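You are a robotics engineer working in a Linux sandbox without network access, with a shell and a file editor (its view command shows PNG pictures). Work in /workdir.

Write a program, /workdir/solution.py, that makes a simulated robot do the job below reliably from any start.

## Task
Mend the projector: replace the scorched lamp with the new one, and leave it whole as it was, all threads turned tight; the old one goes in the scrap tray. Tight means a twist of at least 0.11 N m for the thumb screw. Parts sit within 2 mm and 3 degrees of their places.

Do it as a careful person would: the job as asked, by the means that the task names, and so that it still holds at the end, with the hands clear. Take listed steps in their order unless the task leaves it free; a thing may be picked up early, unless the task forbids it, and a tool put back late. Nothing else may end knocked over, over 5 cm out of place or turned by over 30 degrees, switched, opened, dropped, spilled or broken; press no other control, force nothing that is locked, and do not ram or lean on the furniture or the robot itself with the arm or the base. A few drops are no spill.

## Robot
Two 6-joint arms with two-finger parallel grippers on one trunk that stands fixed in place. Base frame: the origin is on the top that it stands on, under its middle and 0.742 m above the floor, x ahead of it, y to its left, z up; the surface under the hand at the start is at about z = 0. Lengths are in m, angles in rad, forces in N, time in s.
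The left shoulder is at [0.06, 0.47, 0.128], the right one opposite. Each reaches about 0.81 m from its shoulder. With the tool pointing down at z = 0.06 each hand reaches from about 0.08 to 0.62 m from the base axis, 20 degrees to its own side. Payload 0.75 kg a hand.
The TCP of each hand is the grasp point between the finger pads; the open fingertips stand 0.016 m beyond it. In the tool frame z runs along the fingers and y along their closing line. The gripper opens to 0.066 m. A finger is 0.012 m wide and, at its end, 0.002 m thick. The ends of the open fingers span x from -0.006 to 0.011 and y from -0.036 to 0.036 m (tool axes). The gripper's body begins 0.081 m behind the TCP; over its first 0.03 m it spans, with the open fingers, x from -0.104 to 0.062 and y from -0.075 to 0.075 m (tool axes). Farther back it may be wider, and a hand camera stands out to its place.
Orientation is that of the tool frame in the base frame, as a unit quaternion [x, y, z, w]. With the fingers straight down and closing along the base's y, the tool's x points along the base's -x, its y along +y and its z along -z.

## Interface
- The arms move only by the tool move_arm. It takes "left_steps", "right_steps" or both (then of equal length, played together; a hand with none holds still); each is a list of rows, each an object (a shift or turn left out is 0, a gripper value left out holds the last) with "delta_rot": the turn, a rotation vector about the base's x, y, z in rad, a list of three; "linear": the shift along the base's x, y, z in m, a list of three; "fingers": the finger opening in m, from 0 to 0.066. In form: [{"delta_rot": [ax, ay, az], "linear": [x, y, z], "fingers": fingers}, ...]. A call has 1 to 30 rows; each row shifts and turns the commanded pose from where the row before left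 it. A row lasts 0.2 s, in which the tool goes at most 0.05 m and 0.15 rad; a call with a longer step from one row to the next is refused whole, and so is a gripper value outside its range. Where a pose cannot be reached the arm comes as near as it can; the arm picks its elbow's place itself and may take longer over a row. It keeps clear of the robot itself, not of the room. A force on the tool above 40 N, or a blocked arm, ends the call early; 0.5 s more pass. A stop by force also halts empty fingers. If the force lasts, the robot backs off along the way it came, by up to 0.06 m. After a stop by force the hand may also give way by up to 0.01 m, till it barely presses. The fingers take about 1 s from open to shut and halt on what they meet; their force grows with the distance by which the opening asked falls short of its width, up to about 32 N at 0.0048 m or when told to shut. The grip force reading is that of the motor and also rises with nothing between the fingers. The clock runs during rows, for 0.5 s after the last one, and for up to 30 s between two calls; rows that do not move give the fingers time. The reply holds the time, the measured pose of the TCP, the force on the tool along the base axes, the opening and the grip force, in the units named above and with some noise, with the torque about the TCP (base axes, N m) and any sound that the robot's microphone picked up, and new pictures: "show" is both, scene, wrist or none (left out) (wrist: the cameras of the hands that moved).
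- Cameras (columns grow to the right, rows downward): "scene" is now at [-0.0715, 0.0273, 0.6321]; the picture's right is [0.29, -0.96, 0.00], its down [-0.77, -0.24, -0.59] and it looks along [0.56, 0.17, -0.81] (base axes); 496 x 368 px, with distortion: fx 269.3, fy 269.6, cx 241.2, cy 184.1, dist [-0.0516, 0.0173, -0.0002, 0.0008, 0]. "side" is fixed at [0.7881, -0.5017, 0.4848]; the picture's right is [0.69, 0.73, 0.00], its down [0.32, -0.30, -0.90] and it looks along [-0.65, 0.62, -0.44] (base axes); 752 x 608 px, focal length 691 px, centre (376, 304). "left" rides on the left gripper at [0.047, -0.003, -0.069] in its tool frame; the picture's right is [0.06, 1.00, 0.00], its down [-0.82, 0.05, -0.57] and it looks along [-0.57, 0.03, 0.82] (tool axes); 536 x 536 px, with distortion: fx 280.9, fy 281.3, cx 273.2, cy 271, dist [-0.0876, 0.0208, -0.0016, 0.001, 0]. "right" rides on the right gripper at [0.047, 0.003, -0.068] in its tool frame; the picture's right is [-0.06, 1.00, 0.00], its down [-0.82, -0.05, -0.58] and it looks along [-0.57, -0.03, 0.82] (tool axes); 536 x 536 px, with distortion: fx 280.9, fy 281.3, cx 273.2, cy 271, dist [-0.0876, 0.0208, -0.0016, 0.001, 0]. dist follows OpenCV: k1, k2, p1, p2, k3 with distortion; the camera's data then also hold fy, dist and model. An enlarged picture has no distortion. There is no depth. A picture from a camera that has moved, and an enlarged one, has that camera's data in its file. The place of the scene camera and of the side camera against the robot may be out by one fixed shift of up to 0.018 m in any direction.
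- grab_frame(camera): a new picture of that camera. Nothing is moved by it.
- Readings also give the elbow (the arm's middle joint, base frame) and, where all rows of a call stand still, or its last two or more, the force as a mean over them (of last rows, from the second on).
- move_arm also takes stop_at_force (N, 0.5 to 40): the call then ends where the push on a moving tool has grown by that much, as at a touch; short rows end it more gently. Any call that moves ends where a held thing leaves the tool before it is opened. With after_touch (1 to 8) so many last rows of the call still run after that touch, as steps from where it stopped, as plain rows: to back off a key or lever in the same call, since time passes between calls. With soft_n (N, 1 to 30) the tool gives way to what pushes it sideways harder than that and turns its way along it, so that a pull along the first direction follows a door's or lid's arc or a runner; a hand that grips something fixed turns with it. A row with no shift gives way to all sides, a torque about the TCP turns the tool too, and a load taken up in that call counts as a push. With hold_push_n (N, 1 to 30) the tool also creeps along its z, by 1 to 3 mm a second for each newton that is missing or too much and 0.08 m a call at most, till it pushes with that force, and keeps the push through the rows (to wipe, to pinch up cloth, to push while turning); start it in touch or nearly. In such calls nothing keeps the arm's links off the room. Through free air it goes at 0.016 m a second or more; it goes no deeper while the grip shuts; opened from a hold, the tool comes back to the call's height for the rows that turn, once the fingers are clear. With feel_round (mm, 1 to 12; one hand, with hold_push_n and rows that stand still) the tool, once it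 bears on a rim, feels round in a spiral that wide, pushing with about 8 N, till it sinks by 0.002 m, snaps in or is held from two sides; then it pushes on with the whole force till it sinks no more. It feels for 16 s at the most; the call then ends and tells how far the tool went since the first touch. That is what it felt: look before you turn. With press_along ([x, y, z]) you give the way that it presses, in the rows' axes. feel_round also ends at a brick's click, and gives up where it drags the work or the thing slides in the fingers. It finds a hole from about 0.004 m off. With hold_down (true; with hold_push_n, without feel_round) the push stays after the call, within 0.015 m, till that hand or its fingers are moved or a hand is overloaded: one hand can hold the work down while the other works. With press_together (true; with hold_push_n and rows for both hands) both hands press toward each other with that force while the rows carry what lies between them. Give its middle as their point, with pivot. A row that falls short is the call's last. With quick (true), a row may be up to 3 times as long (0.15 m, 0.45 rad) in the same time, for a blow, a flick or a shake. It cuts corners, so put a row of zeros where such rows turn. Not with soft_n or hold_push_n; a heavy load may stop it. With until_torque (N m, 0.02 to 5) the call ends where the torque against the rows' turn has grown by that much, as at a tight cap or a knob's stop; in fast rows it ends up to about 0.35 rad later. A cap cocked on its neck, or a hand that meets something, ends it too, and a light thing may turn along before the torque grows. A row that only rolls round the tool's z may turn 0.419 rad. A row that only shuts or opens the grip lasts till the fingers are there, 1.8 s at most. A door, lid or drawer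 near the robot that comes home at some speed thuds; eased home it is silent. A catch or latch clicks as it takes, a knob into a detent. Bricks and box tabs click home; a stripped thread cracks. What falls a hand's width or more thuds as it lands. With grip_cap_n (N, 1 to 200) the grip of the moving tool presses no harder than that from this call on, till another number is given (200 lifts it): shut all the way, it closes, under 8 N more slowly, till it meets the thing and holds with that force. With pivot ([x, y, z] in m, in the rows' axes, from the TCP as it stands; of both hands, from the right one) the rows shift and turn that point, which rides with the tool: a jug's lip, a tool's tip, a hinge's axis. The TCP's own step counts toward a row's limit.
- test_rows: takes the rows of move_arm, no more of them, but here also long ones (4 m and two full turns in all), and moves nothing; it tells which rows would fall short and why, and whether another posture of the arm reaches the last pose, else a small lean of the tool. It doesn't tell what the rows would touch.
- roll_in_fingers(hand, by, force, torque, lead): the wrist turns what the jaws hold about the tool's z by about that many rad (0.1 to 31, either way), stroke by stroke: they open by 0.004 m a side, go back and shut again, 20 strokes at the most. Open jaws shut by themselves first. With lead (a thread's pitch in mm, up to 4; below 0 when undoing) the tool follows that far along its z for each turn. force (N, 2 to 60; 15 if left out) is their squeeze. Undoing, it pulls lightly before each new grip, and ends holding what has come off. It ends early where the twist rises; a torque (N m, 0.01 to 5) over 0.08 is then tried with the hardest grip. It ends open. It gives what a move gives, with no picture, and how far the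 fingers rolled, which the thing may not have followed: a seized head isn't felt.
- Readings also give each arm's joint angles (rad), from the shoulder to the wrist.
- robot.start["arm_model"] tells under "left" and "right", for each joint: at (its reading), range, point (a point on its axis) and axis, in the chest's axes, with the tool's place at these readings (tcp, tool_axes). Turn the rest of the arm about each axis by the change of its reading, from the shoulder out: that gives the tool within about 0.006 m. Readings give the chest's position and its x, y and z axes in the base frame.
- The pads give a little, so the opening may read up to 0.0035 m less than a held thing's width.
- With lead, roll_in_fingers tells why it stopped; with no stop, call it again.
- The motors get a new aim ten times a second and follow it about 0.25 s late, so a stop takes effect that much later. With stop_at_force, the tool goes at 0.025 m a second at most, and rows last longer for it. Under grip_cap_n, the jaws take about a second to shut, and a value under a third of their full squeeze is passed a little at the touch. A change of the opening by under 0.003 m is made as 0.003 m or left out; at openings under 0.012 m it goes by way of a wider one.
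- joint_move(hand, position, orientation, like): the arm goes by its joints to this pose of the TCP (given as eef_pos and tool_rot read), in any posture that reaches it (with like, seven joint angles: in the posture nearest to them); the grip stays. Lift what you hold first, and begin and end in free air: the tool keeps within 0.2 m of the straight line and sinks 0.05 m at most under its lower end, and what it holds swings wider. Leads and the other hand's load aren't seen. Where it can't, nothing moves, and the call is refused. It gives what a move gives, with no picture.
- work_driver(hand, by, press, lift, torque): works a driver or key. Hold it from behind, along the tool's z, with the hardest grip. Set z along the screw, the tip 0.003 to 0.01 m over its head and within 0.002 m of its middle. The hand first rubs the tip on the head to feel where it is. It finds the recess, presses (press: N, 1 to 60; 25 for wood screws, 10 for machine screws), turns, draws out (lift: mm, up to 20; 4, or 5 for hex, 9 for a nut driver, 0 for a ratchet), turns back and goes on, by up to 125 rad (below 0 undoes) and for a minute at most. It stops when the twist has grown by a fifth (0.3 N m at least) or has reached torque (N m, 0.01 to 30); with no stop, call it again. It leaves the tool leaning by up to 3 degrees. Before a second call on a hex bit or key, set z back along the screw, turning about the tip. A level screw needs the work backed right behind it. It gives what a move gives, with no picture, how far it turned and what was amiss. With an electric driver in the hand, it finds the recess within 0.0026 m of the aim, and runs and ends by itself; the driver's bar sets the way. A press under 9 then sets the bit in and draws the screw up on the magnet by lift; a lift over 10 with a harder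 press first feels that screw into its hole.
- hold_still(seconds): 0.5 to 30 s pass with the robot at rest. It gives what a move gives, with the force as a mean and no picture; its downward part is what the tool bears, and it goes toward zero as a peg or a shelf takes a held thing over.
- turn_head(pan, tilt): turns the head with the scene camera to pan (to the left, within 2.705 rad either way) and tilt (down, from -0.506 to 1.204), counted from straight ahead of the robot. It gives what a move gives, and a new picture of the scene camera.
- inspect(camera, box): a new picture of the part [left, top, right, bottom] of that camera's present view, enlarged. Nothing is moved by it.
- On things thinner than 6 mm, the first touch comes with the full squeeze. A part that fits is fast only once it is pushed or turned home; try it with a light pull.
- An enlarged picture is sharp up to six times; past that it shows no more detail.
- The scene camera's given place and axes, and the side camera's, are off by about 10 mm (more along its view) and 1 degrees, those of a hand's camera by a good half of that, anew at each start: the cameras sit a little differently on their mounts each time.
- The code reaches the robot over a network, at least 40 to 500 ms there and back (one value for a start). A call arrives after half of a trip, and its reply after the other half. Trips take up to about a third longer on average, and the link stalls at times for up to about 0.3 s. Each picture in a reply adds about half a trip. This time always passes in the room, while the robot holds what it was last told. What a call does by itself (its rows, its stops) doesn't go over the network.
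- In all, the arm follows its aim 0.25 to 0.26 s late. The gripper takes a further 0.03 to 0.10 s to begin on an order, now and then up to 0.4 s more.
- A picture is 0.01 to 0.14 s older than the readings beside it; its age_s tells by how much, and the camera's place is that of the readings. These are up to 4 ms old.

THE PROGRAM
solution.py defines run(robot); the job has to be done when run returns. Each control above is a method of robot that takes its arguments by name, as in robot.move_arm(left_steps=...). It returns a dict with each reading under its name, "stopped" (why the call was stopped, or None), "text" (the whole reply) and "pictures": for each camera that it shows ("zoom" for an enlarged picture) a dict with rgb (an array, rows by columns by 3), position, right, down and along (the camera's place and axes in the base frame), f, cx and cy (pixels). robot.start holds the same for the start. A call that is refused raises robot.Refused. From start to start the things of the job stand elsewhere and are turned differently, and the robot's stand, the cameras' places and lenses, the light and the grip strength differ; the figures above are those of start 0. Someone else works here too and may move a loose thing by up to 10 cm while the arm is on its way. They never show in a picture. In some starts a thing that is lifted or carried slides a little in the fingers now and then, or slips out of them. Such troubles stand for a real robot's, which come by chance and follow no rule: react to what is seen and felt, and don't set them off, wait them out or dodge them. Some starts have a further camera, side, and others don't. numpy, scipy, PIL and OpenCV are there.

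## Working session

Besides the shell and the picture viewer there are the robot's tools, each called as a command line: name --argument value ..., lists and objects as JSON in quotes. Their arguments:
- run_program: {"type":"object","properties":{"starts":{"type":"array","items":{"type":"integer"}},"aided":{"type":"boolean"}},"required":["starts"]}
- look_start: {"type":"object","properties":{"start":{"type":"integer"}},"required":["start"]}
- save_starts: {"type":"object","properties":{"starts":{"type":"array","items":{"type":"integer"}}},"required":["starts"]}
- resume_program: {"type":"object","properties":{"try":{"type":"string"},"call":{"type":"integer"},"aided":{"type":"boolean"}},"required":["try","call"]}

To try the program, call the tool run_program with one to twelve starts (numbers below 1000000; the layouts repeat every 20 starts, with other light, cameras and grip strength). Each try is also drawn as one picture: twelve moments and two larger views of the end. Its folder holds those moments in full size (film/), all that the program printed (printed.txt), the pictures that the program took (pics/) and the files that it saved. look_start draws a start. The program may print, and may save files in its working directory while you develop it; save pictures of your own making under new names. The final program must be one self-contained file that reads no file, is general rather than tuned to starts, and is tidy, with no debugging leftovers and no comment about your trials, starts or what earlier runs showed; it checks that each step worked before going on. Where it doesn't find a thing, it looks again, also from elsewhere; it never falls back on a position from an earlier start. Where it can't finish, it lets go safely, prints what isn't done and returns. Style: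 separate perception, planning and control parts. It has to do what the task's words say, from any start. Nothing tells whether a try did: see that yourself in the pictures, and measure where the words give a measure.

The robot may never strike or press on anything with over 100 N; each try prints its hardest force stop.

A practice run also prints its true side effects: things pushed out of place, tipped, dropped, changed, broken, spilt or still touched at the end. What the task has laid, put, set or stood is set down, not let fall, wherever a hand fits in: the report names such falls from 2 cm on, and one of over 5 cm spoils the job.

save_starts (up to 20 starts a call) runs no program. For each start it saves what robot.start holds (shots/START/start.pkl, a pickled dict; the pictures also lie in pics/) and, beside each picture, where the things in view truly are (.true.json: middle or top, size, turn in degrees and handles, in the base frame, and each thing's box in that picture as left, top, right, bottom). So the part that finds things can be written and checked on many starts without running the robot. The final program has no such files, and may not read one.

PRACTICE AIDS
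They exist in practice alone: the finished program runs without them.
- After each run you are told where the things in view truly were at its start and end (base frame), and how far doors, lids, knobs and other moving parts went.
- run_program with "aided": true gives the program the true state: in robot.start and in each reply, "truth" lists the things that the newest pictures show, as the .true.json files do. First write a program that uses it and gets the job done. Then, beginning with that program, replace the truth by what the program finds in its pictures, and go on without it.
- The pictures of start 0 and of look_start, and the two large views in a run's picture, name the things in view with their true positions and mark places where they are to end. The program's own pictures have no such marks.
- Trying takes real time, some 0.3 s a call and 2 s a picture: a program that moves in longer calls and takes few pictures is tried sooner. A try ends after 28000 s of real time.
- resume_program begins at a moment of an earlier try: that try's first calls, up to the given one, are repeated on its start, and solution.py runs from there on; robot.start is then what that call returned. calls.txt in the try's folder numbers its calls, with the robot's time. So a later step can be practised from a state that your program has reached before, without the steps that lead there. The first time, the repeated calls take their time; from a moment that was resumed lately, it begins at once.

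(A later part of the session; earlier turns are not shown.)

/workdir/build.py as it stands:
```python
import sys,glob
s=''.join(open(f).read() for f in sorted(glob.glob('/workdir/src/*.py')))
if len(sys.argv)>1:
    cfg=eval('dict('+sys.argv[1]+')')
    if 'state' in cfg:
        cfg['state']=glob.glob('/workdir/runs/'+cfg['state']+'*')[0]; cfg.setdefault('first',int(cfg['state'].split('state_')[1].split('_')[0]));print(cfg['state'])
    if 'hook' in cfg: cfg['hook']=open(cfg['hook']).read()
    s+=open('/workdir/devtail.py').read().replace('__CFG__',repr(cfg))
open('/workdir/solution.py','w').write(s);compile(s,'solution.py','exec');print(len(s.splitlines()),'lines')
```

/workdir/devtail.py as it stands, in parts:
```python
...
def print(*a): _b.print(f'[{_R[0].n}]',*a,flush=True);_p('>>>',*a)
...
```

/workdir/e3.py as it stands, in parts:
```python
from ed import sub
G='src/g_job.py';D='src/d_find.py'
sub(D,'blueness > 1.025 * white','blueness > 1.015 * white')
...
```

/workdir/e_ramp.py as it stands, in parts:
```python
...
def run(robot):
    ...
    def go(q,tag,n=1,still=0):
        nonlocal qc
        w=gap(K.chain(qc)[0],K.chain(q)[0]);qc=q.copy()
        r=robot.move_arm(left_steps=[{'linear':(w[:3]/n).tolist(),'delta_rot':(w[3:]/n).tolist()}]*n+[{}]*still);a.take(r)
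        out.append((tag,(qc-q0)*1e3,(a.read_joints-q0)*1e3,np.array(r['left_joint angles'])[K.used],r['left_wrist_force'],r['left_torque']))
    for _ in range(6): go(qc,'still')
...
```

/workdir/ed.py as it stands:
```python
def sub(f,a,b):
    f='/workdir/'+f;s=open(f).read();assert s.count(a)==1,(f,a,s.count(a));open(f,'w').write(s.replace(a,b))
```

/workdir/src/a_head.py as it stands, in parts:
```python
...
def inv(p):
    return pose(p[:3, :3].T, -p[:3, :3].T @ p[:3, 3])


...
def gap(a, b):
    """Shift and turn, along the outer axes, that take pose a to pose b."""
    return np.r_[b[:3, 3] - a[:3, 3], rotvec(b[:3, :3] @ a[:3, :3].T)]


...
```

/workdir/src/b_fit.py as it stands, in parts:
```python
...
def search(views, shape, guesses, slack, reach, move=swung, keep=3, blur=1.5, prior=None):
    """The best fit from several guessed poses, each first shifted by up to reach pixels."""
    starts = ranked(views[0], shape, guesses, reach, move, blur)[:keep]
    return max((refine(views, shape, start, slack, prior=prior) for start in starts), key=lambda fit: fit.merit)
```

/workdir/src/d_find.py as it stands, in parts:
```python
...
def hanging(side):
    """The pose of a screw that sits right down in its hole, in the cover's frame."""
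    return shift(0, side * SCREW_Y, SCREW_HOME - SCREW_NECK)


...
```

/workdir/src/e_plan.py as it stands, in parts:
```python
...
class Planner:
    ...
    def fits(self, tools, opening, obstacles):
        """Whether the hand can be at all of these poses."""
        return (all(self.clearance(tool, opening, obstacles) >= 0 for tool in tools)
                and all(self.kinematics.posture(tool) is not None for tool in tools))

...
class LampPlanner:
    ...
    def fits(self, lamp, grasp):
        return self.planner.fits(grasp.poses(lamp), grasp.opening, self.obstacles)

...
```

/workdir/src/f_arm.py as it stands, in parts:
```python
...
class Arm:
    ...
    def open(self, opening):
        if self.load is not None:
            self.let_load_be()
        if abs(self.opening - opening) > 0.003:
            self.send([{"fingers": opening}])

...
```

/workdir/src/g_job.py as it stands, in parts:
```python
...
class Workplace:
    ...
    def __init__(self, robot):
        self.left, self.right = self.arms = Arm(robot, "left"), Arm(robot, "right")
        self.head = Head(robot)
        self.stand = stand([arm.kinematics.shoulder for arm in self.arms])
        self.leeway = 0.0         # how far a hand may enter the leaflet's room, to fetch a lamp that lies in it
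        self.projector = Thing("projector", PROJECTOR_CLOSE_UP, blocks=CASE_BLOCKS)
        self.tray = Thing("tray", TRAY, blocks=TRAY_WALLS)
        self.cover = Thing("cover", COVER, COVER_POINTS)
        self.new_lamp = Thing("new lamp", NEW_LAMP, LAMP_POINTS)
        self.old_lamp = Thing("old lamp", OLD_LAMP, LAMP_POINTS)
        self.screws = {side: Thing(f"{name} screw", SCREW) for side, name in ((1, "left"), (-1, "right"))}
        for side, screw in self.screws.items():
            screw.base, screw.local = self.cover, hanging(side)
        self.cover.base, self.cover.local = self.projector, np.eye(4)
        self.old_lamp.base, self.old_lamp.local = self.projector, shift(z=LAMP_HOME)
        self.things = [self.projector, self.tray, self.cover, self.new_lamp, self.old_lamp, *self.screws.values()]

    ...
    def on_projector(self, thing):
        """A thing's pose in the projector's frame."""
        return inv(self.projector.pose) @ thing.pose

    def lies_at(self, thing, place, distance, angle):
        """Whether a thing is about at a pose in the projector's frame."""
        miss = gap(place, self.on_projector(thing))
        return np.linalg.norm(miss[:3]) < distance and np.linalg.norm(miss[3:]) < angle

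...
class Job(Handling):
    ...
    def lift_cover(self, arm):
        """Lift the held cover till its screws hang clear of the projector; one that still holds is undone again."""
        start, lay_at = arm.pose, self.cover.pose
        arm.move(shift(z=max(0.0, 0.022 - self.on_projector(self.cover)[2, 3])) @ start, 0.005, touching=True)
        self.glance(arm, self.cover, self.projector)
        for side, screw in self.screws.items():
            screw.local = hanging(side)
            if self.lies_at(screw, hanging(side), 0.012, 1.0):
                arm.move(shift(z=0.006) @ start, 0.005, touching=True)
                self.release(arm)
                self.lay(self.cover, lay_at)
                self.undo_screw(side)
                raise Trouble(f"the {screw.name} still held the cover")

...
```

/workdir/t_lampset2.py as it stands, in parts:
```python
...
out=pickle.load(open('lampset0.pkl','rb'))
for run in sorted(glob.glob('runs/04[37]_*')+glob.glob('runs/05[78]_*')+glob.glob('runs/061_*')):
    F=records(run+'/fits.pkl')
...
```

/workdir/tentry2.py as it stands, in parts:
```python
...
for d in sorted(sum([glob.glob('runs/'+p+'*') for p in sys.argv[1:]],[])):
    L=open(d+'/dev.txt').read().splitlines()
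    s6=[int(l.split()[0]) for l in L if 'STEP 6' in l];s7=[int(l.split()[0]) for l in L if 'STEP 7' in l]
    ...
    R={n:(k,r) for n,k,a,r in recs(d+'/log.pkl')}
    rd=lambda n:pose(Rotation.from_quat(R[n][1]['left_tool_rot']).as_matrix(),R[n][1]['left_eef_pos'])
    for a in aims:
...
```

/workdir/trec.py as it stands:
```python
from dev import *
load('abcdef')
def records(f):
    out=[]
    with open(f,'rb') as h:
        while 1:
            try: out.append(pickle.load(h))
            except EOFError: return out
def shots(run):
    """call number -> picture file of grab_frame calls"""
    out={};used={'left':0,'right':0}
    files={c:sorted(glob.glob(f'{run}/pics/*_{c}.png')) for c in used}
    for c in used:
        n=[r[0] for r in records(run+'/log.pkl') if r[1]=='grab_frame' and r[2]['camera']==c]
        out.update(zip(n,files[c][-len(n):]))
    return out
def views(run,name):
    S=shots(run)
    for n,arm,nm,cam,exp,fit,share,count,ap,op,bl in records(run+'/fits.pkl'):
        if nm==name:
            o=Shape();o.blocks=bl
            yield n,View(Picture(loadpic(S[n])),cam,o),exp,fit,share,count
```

View /tmp/m.png

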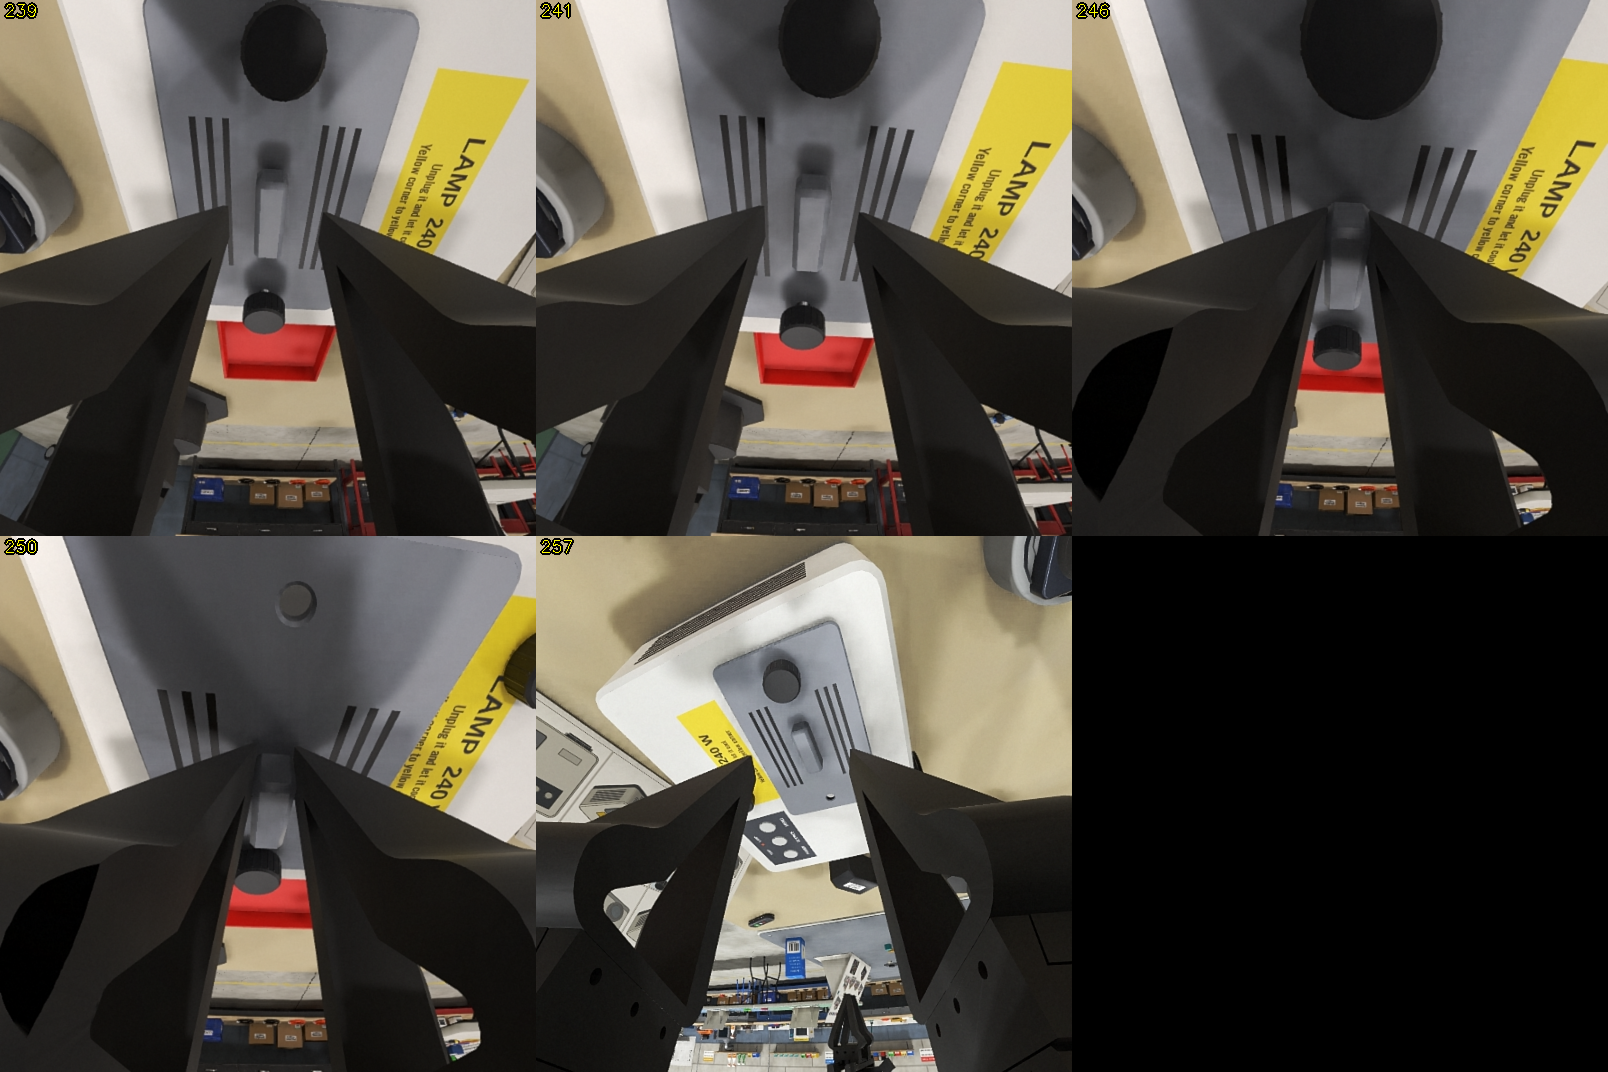

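```bash
cd /workdir && cat > tlift.py <<'E'
from trec import *
import re
for run in sorted(glob.glob('runs/06[789]_*')):
    F=records(run+'/fits.pkl');L={n:(k,a,r) for n,k,a,r in records(run+'/log.pkl')}
    closes=[int(l.split()[0]) for l in open(run+'/dev.txt') if ' closed 0.012' in l]
    for c in closes:
        f=[x for x in F if x[0]==c+2]
        cv=[x for x in f if x[2]=='cover'];pr=[x for x in f if x[2]=='projector']
        if not cv or not pr or pr[0][7]<35: continue
        rel=inv(pr[0][5])@cv[0][5]
        print(run[5:],c,[(rel@hanging(s))[2,3].round(4)*1e3+2 for s in(1,-1)],'F',L[c+1][2]['left_wrist_force'],'proj',(gap(pr[0][4],pr[0][5])[:3]*1e3).round(1),int(pr[0][7]))
A=[]
for run in sorted(glob.glob('runs/04[37]_*')+glob.glob('runs/05[2378]_*')+glob.glob('runs/06[16]_*')):
    F=records(run+'/fits.pkl');L={n:(k,a,r) for n,k,a,r in records(run+'/log.pkl')}
    T=open(run+'/dev.txt').read()
    if 'STEP 4' not in T: continue
    T=T[T.index('STEP 4'):];c=int(re.search(r'(\d+) +\d+ +closed 0.012',T).group(1))
    cv=[x for x in F if x[0]==c+3 and x[2]=='cover']
    if not cv: continue
    rise=L[c+1][2]['left_eef_pos'][2]-L[c][2]['left_eef_pos'][2]
    d=inv(cv[0][4])@cv[0][5]
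    A.append([rise*1e3]+[(rise+(d@hanging(s))[2,3])*1e3+2 for s in (1,-1)]+[L[c+1][2]['left_wrist_force'][2]])
print(len(A));print(np.percentile(A,[0,2,10,50,100],axis=0).round(1))
E
python3 tlift.py | sed 's/np.float64//g'
```

```text
067_start142 246 [(20.0), (16.1)] F [1.4, -1.6, -4.8] proj [-1.6  1.1 -0.1] 81
067_start142 321 [(19.9), (17.4)] F [0.3, -0.5, -6.6] proj [-1.3  0.4  0.3] 79
067_start142 369 [(20.700000000000003), (17.0)] F [0.2, -1.1, -5.6] proj [-2.3  1.2  0.1] 84
067_start142 419 [(19.7), (14.200000000000001)] F [0.6, -1.1, -5.1] proj [-0.4 -0.1 -0. ] 78
067_start142 469 [(18.2), (18.8)] F [0.9, -1.1, -5.0] proj [-1.8  1.4  0.1] 80
067_start142 522 [(20.9), (15.899999999999999)] F [1.1, -2.1, -5.0] proj [-1.4  1.   0.3] 83
068_start142 192 [(2.9), (26.400000000000002)] F [0.6, 1.7, -12.7] proj [-0.1 -0.2 -0.2] 93
068_start142 240 [(20.0), (16.4)] F [1.1, -1.9, -4.8] proj [0.2 0.  0.4] 82
068_start143 222 [(3.9), (4.0)] F [-3.8, 12.6, -23.4] proj [-2.1  4.7  5.2] 136
068_start143 282 [(23.0), (3.4)] F [0.1, -2.2, -13.6] proj [-0.1  0.4 -0.1] 139
068_start143 299 [(28.5), (3.3)] F [-0.3, -2.3, -12.3] proj [ 0.   0.3 -0. ] 131
068_start143 353 [(19.7), (18.6)] F [1.1, -0.3, -5.6] proj [ 0.   0.3 -0.1] 129
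068_start144 189 [(16.3), (3.6)] F [-2.0, 0.0, -8.6] proj [ 0.1 -0.2  0.3] 175
068_start144 238 [(14.200000000000001), (15.0)] F [-1.9, 1.9, -1.7] proj [-0.2  0.1 -0. ] 145
069_start141 220 [(4.0), (3.9)] F [-2.2, 8.9, -23.7] proj [-3.   4.9  3.7] 115
069_start141 269 [(18.7), (3.8)] F [1.5, -6.7, -13.4] proj [-0.4  0.  -0.3] 103
069_start141 332 [(16.7), (19.3)] F [1.0, -2.2, -4.7] proj [-0.4 -0.1 -0. ] 106
069_start142 196 [(3.1), (23.4)] F [0.1, -0.9, -13.3] proj [-0.3 -0.2 -0.1] 98
069_start142 244 [(22.6), (11.9)] F [0.8, -1.0, -6.6] proj [0.3 0.2 0.3] 80
069_start142 330 [(23.3), (3.2)] F [-1.1, 0.8, -14.7] proj [-1.4  0.7 -0.2] 72
069_start142 367 [(20.700000000000003), (20.8)] F [1.3, -4.9, -3.2] proj [-0.2  0.4 -1.4] 74
069_start143 222 [(3.9), (4.0)] F [-3.7, 12.2, -23.5] proj [-3.6  5.4  4.4] 137
069_start143 282 [(21.5), (3.7)] F [0.4, -4.0, -11.7] proj [0.2 0.1 0. ] 134
069_start143 342 [(13.5), (20.2)] F [0.7, -1.1, -5.6] proj [-0.3  0.   0.1] 133
069_start144 206 [(25.7), (2.2)] F [-3.7, 4.6, -11.7] proj [-0.1  0.2  0.3] 146
069_start144 266 [(13.5), (14.6)] F [-2.8, 7.0, -4.5] proj [0.1 0.3 0.3] 146
069_start144 286 [(22.0), (19.7)] F [1.0, -2.0, -4.7] proj [-0.1  0.  -0.2] 68
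069_start145 203 [(28.4), (2.1)] F [-3.3, 6.5, -14.5] proj [-2.6  1.5  0.4] 127
069_start145 249 [(16.5), (26.7)] F [-0.9, 2.7, -4.8] proj [ 0.  -0.3  0.1] 134
069_start147 208 [(2.8), (24.8)] F [0.7, 0.9, -13.5] proj [-0.4  0.5  0.3] 124
069_start147 258 [(18.0), (17.6)] F [-0.7, -0.4, -6.0] proj [-0.   0.4 -0. ] 115
88
[[16.2 15.8 16.  -6.5]
 [17.  16.8 16.6 -6.4]
 [17.4 17.4 17.4 -6.1]
 [19.4 19.5 19.3 -5.3]
 [25.7 25.6 25.7 -3. ]]
```

```bash
cd /workdir && python3 - <<'E'
from ed import sub
sub('src/g_job.py','''            if self.lies_at(screw, hanging(side), 0.012, 1.0):
''','''            drawn = gap(hanging(side), self.on_projector(screw))
            if drawn[2] < 0.007 and np.hypot(*drawn[:2]) < 0.015:
''')
E
python3 build.py "halt=0"
```

```text
2128 lines
```

run_program --starts '[153,154,155,156,157,158,159,160,161,162,163,164]'

```text
start 153: the program ran to its end; ended at 931 s after 537 calls; force stops 0; side effects: none; picture: runs/070_start153/film.png
truly, at the start (base frame, m): lamp cover middle [0.221, -0.052, 0.115], turned -90.0 degrees; new lamp middle [0.08, 0.242, 0.03], turned -12.0 degrees; thumb screw middle [0.221, 0.004, 0.113], turned -90.0 degrees; thumb screw middle [0.221, -0.108, 0.113], turned -90.0 degrees; scrap tray top [0.24, -0.31, 0.004], turned -90.0 degrees; white projector middle [0.25, 0.0, 0.054], turned -90.0 degrees; leaflet middle [0.559, 0.127, 0.133], turned -77.0 degrees; scrap tray middle [0.24, -0.31, 0.014], turned -90.0 degrees
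truly, at the end (base frame, m): lamp cover middle [0.221, -0.052, 0.115], turned -89.0 degrees; new lamp middle [0.221, -0.052, 0.065], turned -90.0 degrees; thumb screw middle [0.221, 0.004, 0.113], turned -13.0 degrees; thumb screw middle [0.221, -0.108, 0.113], turned -9.0 degrees; scorched lamp middle [0.244, -0.309, 0.043], turned -90.0 degrees; scrap tray top [0.24, -0.31, 0.004], turned -90.0 degrees; scrap tray middle [0.24, -0.31, 0.014], turned -90.0 degrees; coiled network cable middle [0.61, -0.52, 0.01], turned -50.0 degrees; slide clicker middle [0.63, 0.58, 0.009], turned -65.0 degrees; leaflet middle [0.559, 0.127, 0.133], turned -77.0 degrees
[537] The projector is mended.
[537] END t 931 cpu 42

start 154: the program ran to its end; ended at 788 s after 504 calls; force stops 0; side effects: none; picture: runs/070_start154/film.png
truly, at the start (base frame, m): lamp cover middle [0.271, -0.002, 0.115], turned -90.0 degrees; new lamp middle [0.249, 0.395, 0.03], turned 32.0 degrees; thumb screw middle [0.271, 0.054, 0.113], turned -90.0 degrees; thumb screw middle [0.271, -0.058, 0.113], turned -90.0 degrees; scrap tray top [0.29, -0.26, 0.004], turned -90.0 degrees; white projector middle [0.301, 0.05, 0.054], turned -90.0 degrees; scrap tray middle [0.29, -0.26, 0.014], turned -90.0 degrees; leaflet middle [0.612, 0.078, 0.133], turned -104.0 degrees
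truly, at the end (base frame, m): lamp cover middle [0.271, -0.002, 0.115], turned -90.0 degrees; new lamp middle [0.271, -0.002, 0.065], turned -90.0 degrees; thumb screw middle [0.271, 0.054, 0.113], turned -27.0 degrees; thumb screw middle [0.271, -0.058, 0.113], turned -28.0 degrees; scorched lamp middle [0.293, -0.26, 0.043], turned -90.0 degrees; scrap tray top [0.29, -0.26, 0.004], turned -90.0 degrees; scrap tray middle [0.29, -0.26, 0.014], turned -90.0 degrees; coiled network cable middle [0.66, -0.47, 0.01], turned -50.0 degrees
[504] The projector is mended.
[504] END t 788 cpu 40

start 155: the program ran to its end; ended at 869 s after 528 calls; force stops 0; side effects: none; picture: runs/070_start155/film.png
truly, at the start (base frame, m): lamp cover middle [0.221, 0.048, 0.115], turned -90.0 degrees; new lamp middle [0.241, 0.336, 0.03], turned -115.0 degrees; thumb screw middle [0.221, 0.104, 0.113], turned -90.0 degrees; thumb screw middle [0.221, -0.008, 0.113], turned -90.0 degrees; scrap tray top [0.24, -0.21, 0.004], turned -90.0 degrees; leaflet middle [0.579, 0.23, 0.133], turned -88.0 degrees; white projector middle [0.251, 0.1, 0.054], turned -90.0 degrees; scrap tray middle [0.24, -0.21, 0.014], turned -90.0 degrees
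truly, at the end (base frame, m): lamp cover middle [0.221, 0.048, 0.115], turned -90.0 degrees; new lamp middle [0.221, 0.048, 0.065], turned -90.0 degrees; thumb screw middle [0.221, 0.104, 0.113], turned -20.0 degrees; thumb screw middle [0.221, -0.008, 0.113], turned -25.0 degrees; scorched lamp middle [0.242, -0.211, 0.043], turned -91.0 degrees; scrap tray middle [0.24, -0.21, 0.014], turned -90.0 degrees; coiled network cable middle [0.61, -0.42, 0.01], turned -50.0 degrees; leaflet middle [0.579, 0.23, 0.133], turned -88.0 degrees; white projector middle [0.25, 0.1, 0.054], turned -90.0 degrees; slide clicker middle [0.63, 0.68, 0.009], turned -65.0 degrees
[13] stand the new lamp up: the new lamp is not where it should be
[528] The projector is mended.
[528] END t 868 cpu 48

start 156: the program ran to its end; ended at 880 s after 555 calls; force stops 0; side effects: none; picture: runs/070_start156/film.png
truly, at the start (base frame, m): lamp cover middle [0.171, -0.002, 0.115], turned -90.0 degrees; new lamp middle [0.238, 0.329, 0.03], turned 46.0 degrees; thumb screw middle [0.171, 0.054, 0.113], turned -90.0 degrees; thumb screw middle [0.171, -0.058, 0.113], turned -90.0 degrees; scrap tray top [0.19, -0.26, 0.004], turned -90.0 degrees; leaflet middle [0.506, -0.065, 0.133], turned -81.0 degrees; white projector middle [0.201, 0.05, 0.054], turned -90.0 degrees; scrap tray middle [0.19, -0.26, 0.014], turned -90.0 degrees
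truly, at the end (base frame, m): lamp cover middle [0.171, -0.001, 0.115], turned -90.0 degrees; new lamp middle [0.171, -0.002, 0.065], turned -90.0 degrees; thumb screw middle [0.171, 0.054, 0.113], turned -19.0 degrees; thumb screw middle [0.171, -0.058, 0.113], turned -42.0 degrees; scorched lamp middle [0.191, -0.257, 0.043], turned -90.0 degrees; scrap tray top [0.19, -0.26, 0.004], turned -90.0 degrees; coiled network cable middle [0.56, -0.47, 0.01], turned -50.0 degrees; scrap tray middle [0.19, -0.26, 0.014], turned -90.0 degrees; slide clicker middle [0.58, 0.63, 0.009], turned -65.0 degrees
[13] stand the new lamp up: the new lamp is not where it should be
[555] The projector is mended.
[555] END t 880 cpu 52

start 157: the program ran to its end; ended at 969 s after 550 calls; force stops 0; side effects: none; picture: runs/070_start157/film.png
truly, at the start (base frame, m): lamp cover middle [0.221, -0.002, 0.115], turned -90.0 degrees; new lamp middle [0.302, 0.304, 0.03], turned 26.0 degrees; thumb screw middle [0.221, 0.054, 0.113], turned -90.0 degrees; thumb screw middle [0.221, -0.058, 0.113], turned -90.0 degrees; scrap tray top [0.24, -0.26, 0.004], turned -90.0 degrees; white projector middle [0.251, 0.05, 0.054], turned -90.0 degrees; leaflet middle [0.513, 0.046, 0.133], turned -91.0 degrees; scrap tray middle [0.24, -0.26, 0.014], turned -90.0 degrees
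truly, at the end (base frame, m): lamp cover middle [0.221, -0.002, 0.115], turned -90.0 degrees; new lamp middle [0.221, -0.002, 0.065], turned -90.0 degrees; thumb screw middle [0.221, 0.054, 0.113], turned -22.0 degrees; thumb screw middle [0.221, -0.058, 0.113], turned -26.0 degrees; scorched lamp middle [0.243, -0.259, 0.043], turned -90.0 degrees; scrap tray top [0.24, -0.26, 0.004], turned -90.0 degrees; scrap tray middle [0.24, -0.26, 0.014], turned -90.0 degrees; coiled network cable middle [0.61, -0.47, 0.01], turned -50.0 degrees; slide clicker middle [0.63, 0.63, 0.009], turned -65.0 degrees
[275] put the new lamp in: the new lamp is not where it should be
[550] The projector is mended.
[550] END t 969 cpu 61

start 158: the program ran to its end; ended at 861 s after 514 calls; force stops 0; side effects: none; picture: runs/070_start158/film.png
truly, at the start (base frame, m): lamp cover middle [0.171, 0.048, 0.115], turned -90.0 degrees; new lamp middle [-0.017, 0.273, 0.03], turned -76.0 degrees; thumb screw middle [0.171, 0.104, 0.113], turned -90.0 degrees; thumb screw middle [0.171, -0.008, 0.113], turned -90.0 degrees; scrap tray top [0.19, -0.21, 0.004], turned -90.0 degrees; leaflet middle [0.498, 0.157, 0.133], turned -102.0 degrees; white projector middle [0.2, 0.1, 0.054], turned -90.0 degrees; coiled network cable middle [0.56, -0.42, 0.01], turned -50.0 degrees; scrap tray middle [0.19, -0.21, 0.014], turned -90.0 degrees
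truly, at the end (base frame, m): lamp cover middle [0.165, 0.053, 0.115], turned -92.0 degrees; new lamp middle [0.164, 0.053, 0.065], turned -92.0 degrees; thumb screw middle [0.167, 0.109, 0.113], turned -19.0 degrees; thumb screw middle [0.162, -0.003, 0.113], turned -64.0 degrees; scorched lamp middle [0.192, -0.207, 0.043], turned -90.0 degrees; scrap tray top [0.19, -0.21, 0.004], turned -90.0 degrees; coiled network cable middle [0.56, -0.42, 0.01], turned -50.0 degrees; scrap tray middle [0.19, -0.21, 0.014], turned -90.0 degrees; leaflet middle [0.498, 0.157, 0.133], turned -102.0 degrees; slide clicker middle [0.58, 0.68, 0.009], turned -65.0 degrees; white projector middle [0.196, 0.104, 0.054], turned -92.0 degrees
[514] The projector is mended.
[514] END t 861 cpu 53

start 159: the program ran to its end; ended at 922 s after 560 calls; force stops 0; side effects: none; picture: runs/070_start159/film.png
truly, at the start (base frame, m): lamp cover middle [0.271, -0.052, 0.115], turned -90.0 degrees; new lamp middle [0.082, 0.208, 0.03], turned -18.0 degrees; thumb screw middle [0.271, 0.004, 0.113], turned -90.0 degrees; thumb screw middle [0.271, -0.108, 0.113], turned -90.0 degrees; scrap tray top [0.29, -0.31, 0.004], turned -90.0 degrees; white projector middle [0.3, 0.0, 0.054], turned -90.0 degrees; scrap tray middle [0.29, -0.31, 0.014], turned -90.0 degrees; leaflet middle [0.604, -0.129, 0.133], turned -75.0 degrees
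truly, at the end (base frame, m): lamp cover middle [0.271, -0.052, 0.115], turned -90.0 degrees; new lamp middle [0.271, -0.052, 0.065], turned -90.0 degrees; thumb screw middle [0.271, 0.004, 0.113], turned -24.0 degrees; thumb screw middle [0.271, -0.108, 0.113], turned -9.0 degrees; scorched lamp middle [0.297, -0.317, 0.043], turned -90.0 degrees; scrap tray top [0.29, -0.31, 0.004], turned -90.0 degrees; scrap tray middle [0.29, -0.31, 0.014], turned -90.0 degrees; coiled network cable middle [0.66, -0.52, 0.01], turned -50.0 degrees; slide clicker middle [0.68, 0.58, 0.009], turned -65.0 degrees
[305] put the new lamp in: the new lamp is not where it should be
[560] The projector is mended.
[560] END t 922 cpu 61

start 160: the program ran to its end; ended at 822 s after 505 calls; force stops 0; side effects: none; picture: runs/070_start160/film.png
truly, at the start (base frame, m): lamp cover middle [0.271, 0.048, 0.115], turned -90.0 degrees; new lamp middle [0.223, 0.399, 0.03], turned 139.0 degrees; thumb screw middle [0.271, 0.104, 0.113], turned -90.0 degrees; thumb screw middle [0.271, -0.008, 0.113], turned -90.0 degrees; scrap tray top [0.29, -0.21, 0.004], turned -90.0 degrees; white projector middle [0.3, 0.1, 0.054], turned -90.0 degrees; scrap tray middle [0.29, -0.21, 0.014], turned -90.0 degrees; leaflet middle [0.566, 0.049, 0.133], turned -92.0 degrees
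truly, at the end (base frame, m): lamp cover middle [0.271, 0.048, 0.115], turned -90.0 degrees; new lamp middle [0.271, 0.048, 0.065], turned -90.0 degrees; thumb screw middle [0.271, 0.104, 0.113], turned -24.0 degrees; thumb screw middle [0.271, -0.008, 0.113], turned -8.0 degrees; scorched lamp middle [0.293, -0.21, 0.043], turned -90.0 degrees; scrap tray top [0.29, -0.21, 0.004], turned -90.0 degrees; scrap tray middle [0.29, -0.21, 0.014], turned -90.0 degrees; white projector middle [0.3, 0.1, 0.054], turned -90.0 degrees; coiled network cable middle [0.66, -0.42, 0.01], turned -50.0 degrees
[505] The projector is mended.
[505] END t 822 cpu 42

start 161: the program ran to its end; ended at 893 s after 521 calls; force stops 0; side effects: none; picture: runs/070_start161/film.png
truly, at the start (base frame, m): lamp cover middle [0.171, -0.002, 0.115], turned -90.0 degrees; new lamp middle [0.2, 0.376, 0.03], turned -75.0 degrees; thumb screw middle [0.171, 0.054, 0.113], turned -90.0 degrees; thumb screw middle [0.171, -0.058, 0.113], turned -90.0 degrees; scrap tray top [0.19, -0.26, 0.004], turned -90.0 degrees; white projector middle [0.2, 0.05, 0.054], turned -90.0 degrees; leaflet middle [0.512, 0.131, 0.133], turned -94.0 degrees; scrap tray middle [0.19, -0.26, 0.014], turned -90.0 degrees
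truly, at the end (base frame, m): lamp cover middle [0.171, -0.002, 0.115], turned -90.0 degrees; new lamp middle [0.171, -0.002, 0.065], turned -90.0 degrees; thumb screw middle [0.171, 0.054, 0.113], turned -21.0 degrees; thumb screw middle [0.171, -0.058, 0.113], turned -59.0 degrees; scorched lamp middle [0.192, -0.26, 0.043], turned -92.0 degrees; scrap tray top [0.19, -0.26, 0.004], turned -90.0 degrees; coiled network cable middle [0.56, -0.47, 0.01], turned -50.0 degrees; scrap tray middle [0.19, -0.26, 0.014], turned -90.0 degrees; slide clicker middle [0.58, 0.63, 0.009], turned -65.0 degrees; leaflet middle [0.512, 0.131, 0.133], turned -94.0 degrees
[521] The projector is mended.
[521] END t 893 cpu 46

start 162: the program ran to its end; ended at 891 s after 526 calls; force stops 0; side effects: none; picture: runs/070_start162/film.png
truly, at the start (base frame, m): lamp cover middle [0.221, 0.048, 0.115], turned -90.0 degrees; new lamp middle [0.289, 0.446, 0.03], turned 122.0 degrees; thumb screw middle [0.221, 0.104, 0.113], turned -90.0 degrees; thumb screw middle [0.221, -0.008, 0.113], turned -90.0 degrees; scrap tray top [0.24, -0.21, 0.004], turned -90.0 degrees; white projector middle [0.251, 0.1, 0.054], turned -90.0 degrees; scrap tray middle [0.24, -0.21, 0.014], turned -90.0 degrees; leaflet middle [0.558, 0.119, 0.133], turned -79.0 degrees
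truly, at the end (base frame, m): lamp cover middle [0.221, 0.048, 0.115], turned -90.0 degrees; new lamp middle [0.221, 0.048, 0.065], turned -90.0 degrees; thumb screw middle [0.221, 0.104, 0.113], turned -8.0 degrees; thumb screw middle [0.221, -0.008, 0.113], turned 2.0 degrees; scorched lamp middle [0.241, -0.208, 0.043], turned -91.0 degrees; scrap tray top [0.24, -0.21, 0.004], turned -90.0 degrees; scrap tray middle [0.24, -0.21, 0.014], turned -90.0 degrees; coiled network cable middle [0.61, -0.42, 0.01], turned -50.0 degrees; white projector middle [0.251, 0.1, 0.054], turned -90.0 degrees; slide clicker middle [0.63, 0.68, 0.009], turned -65.0 degrees; leaflet middle [0.558, 0.119, 0.133], turned -79.0 degrees
[526] The projector is mended.
[526] END t 891 cpu 43

start 163: the program ran to its end; ended at 998 s after 562 calls; force stops 0; side effects: none; picture: runs/070_start163/film.png
truly, at the start (base frame, m): lamp cover middle [0.221, -0.002, 0.115], turned -90.0 degrees; new lamp middle [0.271, 0.329, 0.03], turned 171.0 degrees; thumb screw middle [0.221, 0.054, 0.113], turned -90.0 degrees; thumb screw middle [0.221, -0.058, 0.113], turned -90.0 degrees; scrap tray top [0.24, -0.26, 0.004], turned -90.0 degrees; white projector middle [0.251, 0.05, 0.054], turned -90.0 degrees; leaflet middle [0.513, 0.073, 0.133], turned -93.0 degrees; scrap tray middle [0.24, -0.26, 0.014], turned -90.0 degrees
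truly, at the end (base frame, m): lamp cover middle [0.221, -0.002, 0.115], turned -90.0 degrees; new lamp middle [0.221, -0.002, 0.065], turned -90.0 degrees; thumb screw middle [0.221, 0.054, 0.113], turned -14.0 degrees; thumb screw middle [0.221, -0.058, 0.113], turned -13.0 degrees; scorched lamp middle [0.243, -0.261, 0.043], turned -90.0 degrees; scrap tray top [0.24, -0.26, 0.004], turned -90.0 degrees; scrap tray middle [0.24, -0.26, 0.014], turned -90.0 degrees; coiled network cable middle [0.61, -0.47, 0.01], turned -50.0 degrees; slide clicker middle [0.63, 0.63, 0.009], turned -65.0 degrees
[304] put the cover back: the cover slipped from the fingers
[562] The projector is mended.
[562] END t 998 cpu 54

start 164: the program ran to its end; ended at 1002 s after 538 calls; force stops 0; side effects: none; picture: runs/070_start164/film.png
truly, at the start (base frame, m): lamp cover middle [0.271, -0.052, 0.115], turned -90.0 degrees; new lamp middle [0.211, 0.266, 0.03], turned 37.0 degrees; thumb screw middle [0.271, 0.004, 0.113], turned -90.0 degrees; thumb screw middle [0.271, -0.108, 0.113], turned -90.0 degrees; scrap tray top [0.29, -0.31, 0.004], turned -90.0 degrees; white projector middle [0.3, 0.0, 0.054], turned -90.0 degrees; leaflet middle [0.551, 0.055, 0.133], turned -96.0 degrees; scrap tray middle [0.29, -0.31, 0.014], turned -90.0 degrees
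truly, at the end (base frame, m): lamp cover middle [0.271, -0.052, 0.115], turned -90.0 degrees; new lamp middle [0.271, -0.052, 0.065], turned -90.0 degrees; thumb screw middle [0.271, 0.004, 0.113], turned -50.0 degrees; thumb screw middle [0.271, -0.108, 0.113], turned -15.0 degrees; scorched lamp middle [0.307, -0.326, 0.043], turned -91.0 degrees; scrap tray top [0.29, -0.31, 0.004], turned -90.0 degrees; scrap tray middle [0.29, -0.31, 0.014], turned -90.0 degrees; coiled network cable middle [0.66, -0.52, 0.01], turned -50.0 degrees; slide clicker middle [0.68, 0.58, 0.009], turned -65.0 degrees
[538] The projector is mended.
[538] END t 1002 cpu 46
```

View /workdir/runs/070_start158/film.png

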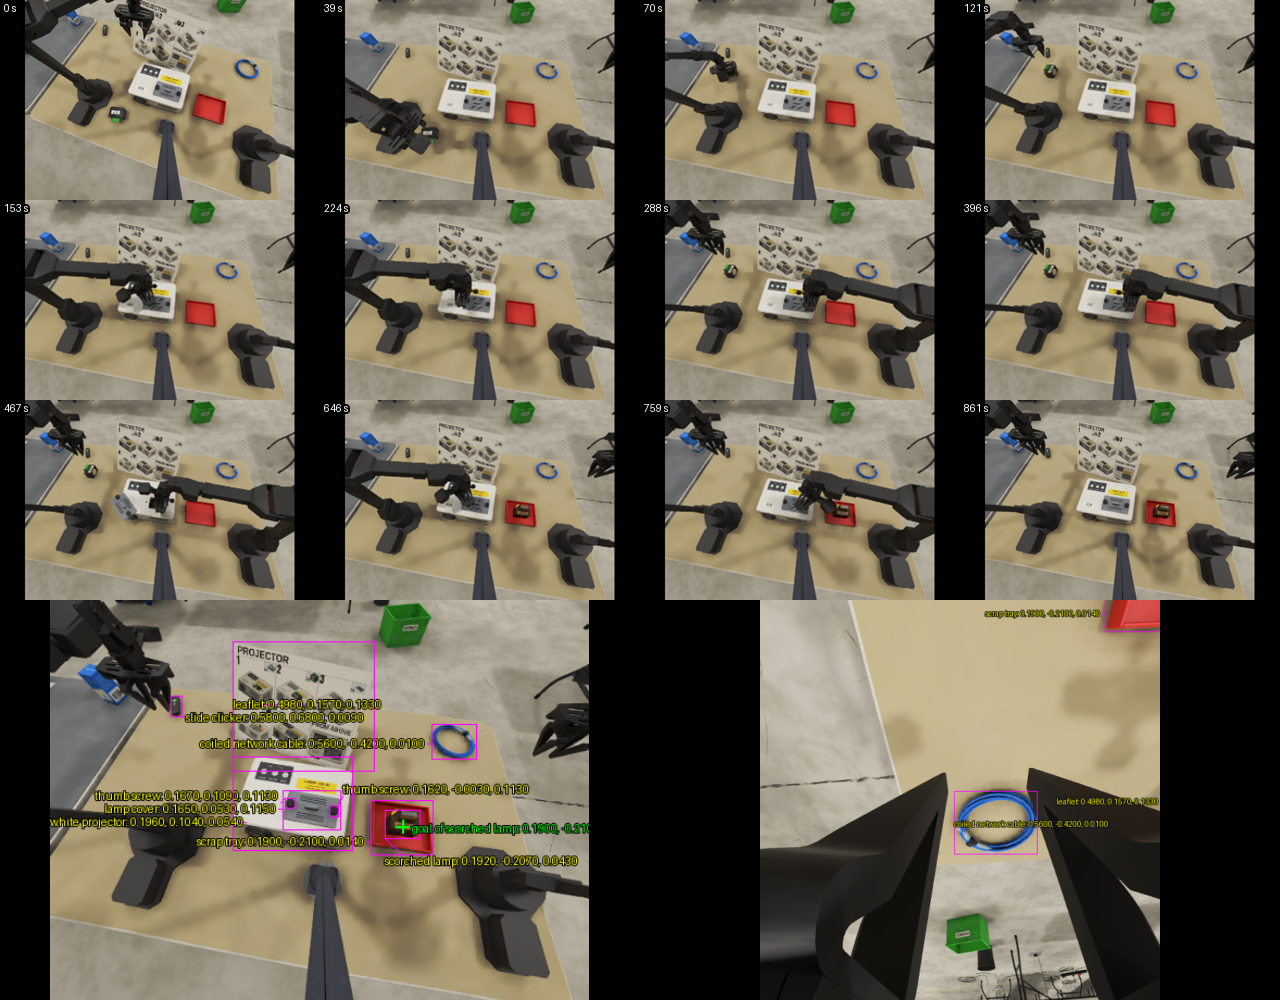

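```bash
cd /workdir && awk '/STEP 5/{f=1} /STEP 6/{f=0} f' runs/070_start158/dev.txt | sed 's/dq \[[^]]*\]//;s/sag.*//' | cut -c1-150 | sed -n 10,40p; for r in runs/070_*; do echo -n "$(basename $r) "; grep " met " $r/dev.txt | sed 's/.*met//' | tr '\n' ' '; echo; done
```

```text
 256   456   travel r [0.181 0.035 0.146] miss [0.5 0.4 8. ] 2s 
 257   456   spot r projector True 0.79/172 d [-1.1 -0.9 -1. ][ 0.2 -0.8 0.3]  
 257   456   spot r old lamp True 0.53/138 d [-0.  0.5 0.4][-0.5 1.3 -0.4]  local [ 0.  -0.2 -25. ][-0.1 0. -0.3]
 259   458   spot r projector True 0.77/153 d [0. 0.1 0.1][-0. -0.1 -0. ]  
 259   458   spot r old lamp True 0.53/130 d [ 0.1 0.1 -0. ][-0.  0.1 -0. ]  local [ 0.1 -0.1 -25.1][-0.1 0.1 -0.3]
 261   460   spot r projector True 0.72/113 d [-0.3 -0.1 -0.1][ 0. -0. 0.]  
 261   460   spot r old lamp True 0.51/108 d [ 0. -0. -0.1][ 0.  0.1 -0. ]  local [ 0.1 -0.2 -25.2][-0.1 0.2 -0.4]
 263   463   closed 0.012 0.0114
 264   464   push 4.0 True moved [-0.1 0. -0. ][-0. 0. -0.] F [-0.1, -4.0, -4.9] 0.0114
 265   465   push 8.0 True moved [0. 0. 0.][0. 0. 0.] F [1.4, 6.6, -3.0] 0.0114
 266   467   push 12.0 True moved [0. 0.1 0. ][-0. -0. 0.] F [1.5, 4.7, -6.6] 0.0114
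 267   468   push 16.0 True moved [0. 0. 0.][0. 0. 0.] F [0.5, -1.3, -12.3] 0.0114
 268   469   push 20.0 True moved [-0.1 0. -0. ][-0. 0. -0.] F [-1.3, -6.2, -17.6] 0.0114
 269   470   push 24.0 True moved [-1.9 1.4 0.2][ 0.3 0.1 -0.3] F [0.4, 4.0, -16.6] 0.0114
 270   472   push 28.0 True moved [-0.5 0.4 0.1][ 0.1 0.1 -0.1] F [-1.1, -1.5, -21.5] 0.0114
 271   473   push 32.0 True moved [-2.1 1.9 1.2][ 0.3 0.3 -0.5] F [-0.7, 2.3, -20.1] 0.0114
 272   474   push 36.0 True moved [-1.7 2.  1.3][ 0.4 0.2 -0.6] F [0.1, 0.8, -22.5] 0.0114
 273   478    ! move_arm {'heard': 'pop'}
 274   484   travel r [ 0.198 -0.21   0.126] miss [ 2.3  5.  23.3] 5s 
 275   484   spot r old lamp True 0.68/144 d [-0.2 -0.3 -0.5][-1.4 -0.2 -0.2]  
 275   484   spot r tray True 1.00/44 d [-2.9 1.3 -1.6][-0.1 -0. -0.3]  
 279   490   touch True [1.2 2.9 0.3][ 0.7 -0.1 0. ]
 282   493   spot r old lamp True 0.79/260 d [ 0.1 -0.  0.6][-0.6 -0.9 -0.1]  
070_start153  15 [[0.4, 0.2, -0.5], [0.3, 0.2, -0.6]] 
070_start154  5 [[-0.1, 0.0, 1.3], [0.2, 0.0, 1.0]] 
070_start155  10 [[0.2, -0.2, 1.8], [0.1, -0.2, 1.6]] 
070_start156  5 [[-0.5, -0.5, 0.7], [-0.7, -0.5, 0.7]] 
070_start157  8 [[0.6, 0.1, 0.5], [0.8, 0.1, 0.4]] 
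070_start158  5 [[-0.2, 0.1, 0.3], [0.4, 0.1, 0.4]] 
070_start159  9 [[-1.1, -0.5, -0.1], [-1.1, -0.5, -0.0]] 
070_start160  10 [[-0.4, 0.1, 2.0], [0.1, 0.1, 2.1]] 
070_start161  8 [[0.2, 0.2, 1.8], [0.2, 0.2, 2.0]] 
070_start162  9 [[0.9, 0.6, 0.8], [0.8, 0.6, 1.4]] 
070_start163  7 [[-0.6, 0.2, 2.1], [-0.2, 0.2, 2.3]] 
070_start164  10 [[-0.4, -0.5, 0.8], [-0.5, -0.5, 0.2]] 
```

```bash
cd /workdir && cat h_pull.py; cat > tpop.py <<'E'
from trec import *
import re,collections
C=collections.Counter()
for run in sorted(glob.glob('runs/04[37]_*')+glob.glob('runs/05[2378]_*')+glob.glob('runs/061_*')+glob.glob('runs/07*')):
    if not os.path.exists(run+'/dev.txt'): continue
    T=open(run+'/dev.txt').read()
    if 'STEP 6' not in T or 'STEP 5' not in T: continue
    T=T[T.index('STEP 5'):T.index('STEP 6')]
    P=re.findall(r'(\d+) +\d+ +push ([\d.]+) .*F \[.*, (.*)\]',T);m=re.search(r"(\d+) +\d+ +! move_arm {'heard': '(pop.*)'",T)
    late=m and int(m.group(1))>int(P[-1][0])
    f=-min(float(p[2]) for p in P)
    C[(float(P[-1][1]),bool(late))]+=1
    if f>15 or not m: print(run[5:],P[-1][1],'maxF',f,'late' if late else '',m and m.group(2))
print(sorted(C.items()))
E
python3 tpop.py
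```

```text
def experiment(job):
    arm, lamp = job.choose(job.right), job.old_lamp
    job.visit(arm, lamp)
    job.pick(arm, lamp, job.tab_grasp(arm))
    seated = arm.pose;arm.heard=''
    for k in range(1,16):
        arm.command([arm.kinematics.solve(shift(z=.004*k)@seated,arm.joints)])
        print(4*k,_f6(gap(seated,arm.pose)),_R[0].last['right_wrist_force'],_R[0].last.get('heard'))
        if 'pop' in arm.heard: break
    raise SystemExit
if k==5: experiment(job)
043_start35 12.0 maxF 17.9  pop
043_start37 36.0 maxF 22.9 late pop
043_start39 36.0 maxF 21.1 late pop
043_start42 32.0 maxF 22.1 late pop
043_start43 12.0 maxF 15.1  pop
043_start52 20.0 maxF 19.5  pop
047_start4058 16.0 maxF 15.8  pop
047_start64 32.0 maxF 23.3 late pop
052_start63 20.0 maxF 17.3  pop
052_start71 20.0 maxF 18.2  pop
053_start74 20.0 maxF 15.2  pop
053_start84 36.0 maxF 18.8 late pop
057_start77 12.0 maxF 16.7  pop
057_start83 12.0 maxF 16.7  pop
057_start85 16.0 maxF 16.3  pop
058_start56 32.0 maxF 21.7 late pop
058_start57 16.0 maxF 16.6  pop
058_start89 16.0 maxF 17.2  pop
058_start99 8.0 maxF 16.5  pop
061_start143 24.0 maxF 18.7  pop
061_start144 20.0 maxF 15.5  pop
061_start145 16.0 maxF 19.3  pop
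061_start149 16.0 maxF 15.4  pop
061_start150 24.0 maxF 20.3  pop
070_start154 8.0 maxF 16.6  pop
070_start155 8.0 maxF 15.3  pop
070_start158 36.0 maxF 22.5 late pop
[((4.0, False), 6), ((8.0, False), 16), ((12.0, False), 31), ((16.0, False), 22), ((20.0, False), 6), ((24.0, False), 3), ((32.0, True), 3), ((36.0, True), 4)]
```

```bash
cd /workdir && ls runs/070_start158/state_5*; for r in runs/0[456]*; do if grep -q "4\*k,_f6" $r/solution.py 2>/dev/null; then echo $r; cat $r/printed.txt; fi; done; python3 build.py "halt=0,hook='h_pull.py',state='070_start158/state_5_'"
```

```text
runs/070_start158/state_5_248.pkl
runs/054_start37
[255] 4 [-0. 0. -0.][-0.2 0.  0. ] [0.7, 3.4, -9.7] None
[256] 8 [-0. -0.2 -0. ][-0.2 0.1 0.2] [1.3, 1.1, -13.0] None
[257] 12 [-0.5 -3.4 -0.1][-1.1 0.4 0.6] [-0.8, -2.5, -17.0] None
[258] 16 [-0.8 -5. -0. ][-1.7 0.5 0.6] [-2.2, -5.3, -18.6] None
[259] 20 [-0.8 -6.  1.2][-2.1 0.6 0.7] [-1.9, -3.8, -20.8] None
[260] 24 [-1.2 -6.6 2.4][-2.4 0.7 0.9] [-0.6, -2.5, -22.0] None
[261] 28 [-0.3 -6.1 9.3][-2.5 0.8 0.7] [-0.6, -3.1, -8.1] pop
[261] END t 478 cpu 2
/workdir/runs/070_start158/state_5_248.pkl
2128 lines
```

resume_program --try "070_start158" --call 248

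```text
start 158: the program ran to its end; ended at 461 s after 15 calls; force stops 0; side effects: svc lamp old is still touched; picture: runs/071_start158/film.png
truly, at the start (base frame, m): lamp cover middle [0.171, 0.048, 0.115], turned -90.0 degrees; new lamp middle [-0.017, 0.273, 0.03], turned -76.0 degrees; thumb screw middle [0.171, 0.104, 0.113], turned -90.0 degrees; thumb screw middle [0.171, -0.008, 0.113], turned -90.0 degrees; scrap tray top [0.19, -0.21, 0.004], turned -90.0 degrees; leaflet middle [0.498, 0.157, 0.133], turned -102.0 degrees; white projector middle [0.2, 0.1, 0.054], turned -90.0 degrees; coiled network cable middle [0.56, -0.42, 0.01], turned -50.0 degrees; scrap tray middle [0.19, -0.21, 0.014], turned -90.0 degrees
truly, at the end (base frame, m): lamp cover middle [0.129, 0.215, 0.12], turned -134.0 degrees; new lamp middle [0.382, 0.557, 0.039], turned -1.0 degrees; thumb screw middle [0.168, 0.255, 0.117], turned -49.0 degrees; thumb screw middle [0.089, 0.175, 0.117], turned -89.0 degrees; scorched lamp middle [0.171, 0.047, 0.068], turned -90.0 degrees; scrap tray top [0.19, -0.21, 0.004], turned -90.0 degrees; white projector middle [0.2, 0.099, 0.054], turned -90.0 degrees; scrap tray middle [0.19, -0.21, 0.014], turned -90.0 degrees; leaflet middle [0.498, 0.157, 0.133], turned -102.0 degrees; slide clicker middle [0.58, 0.68, 0.009], turned -65.0 degrees
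[261] 4 [-0.1 0. -0. ][-0.2 -0.1 -0. ] [0.9, 3.2, -9.7] None
[262] 8 [-0.1 0. -0. ][-0.2 -0.1 0.2] [-0.9, 0.6, -13.6] None
[263] 12 [-0.6 -0.9 3.6][-0.8 0.1 0.2] [0.1, 0.5, -6.1] pop
[263] END t 461 cpu 3
```

```bash
cd /workdir && python3 build.py "halt=0,hook='h_pull.py',skip=(1,)"
```

```text
2128 lines
```

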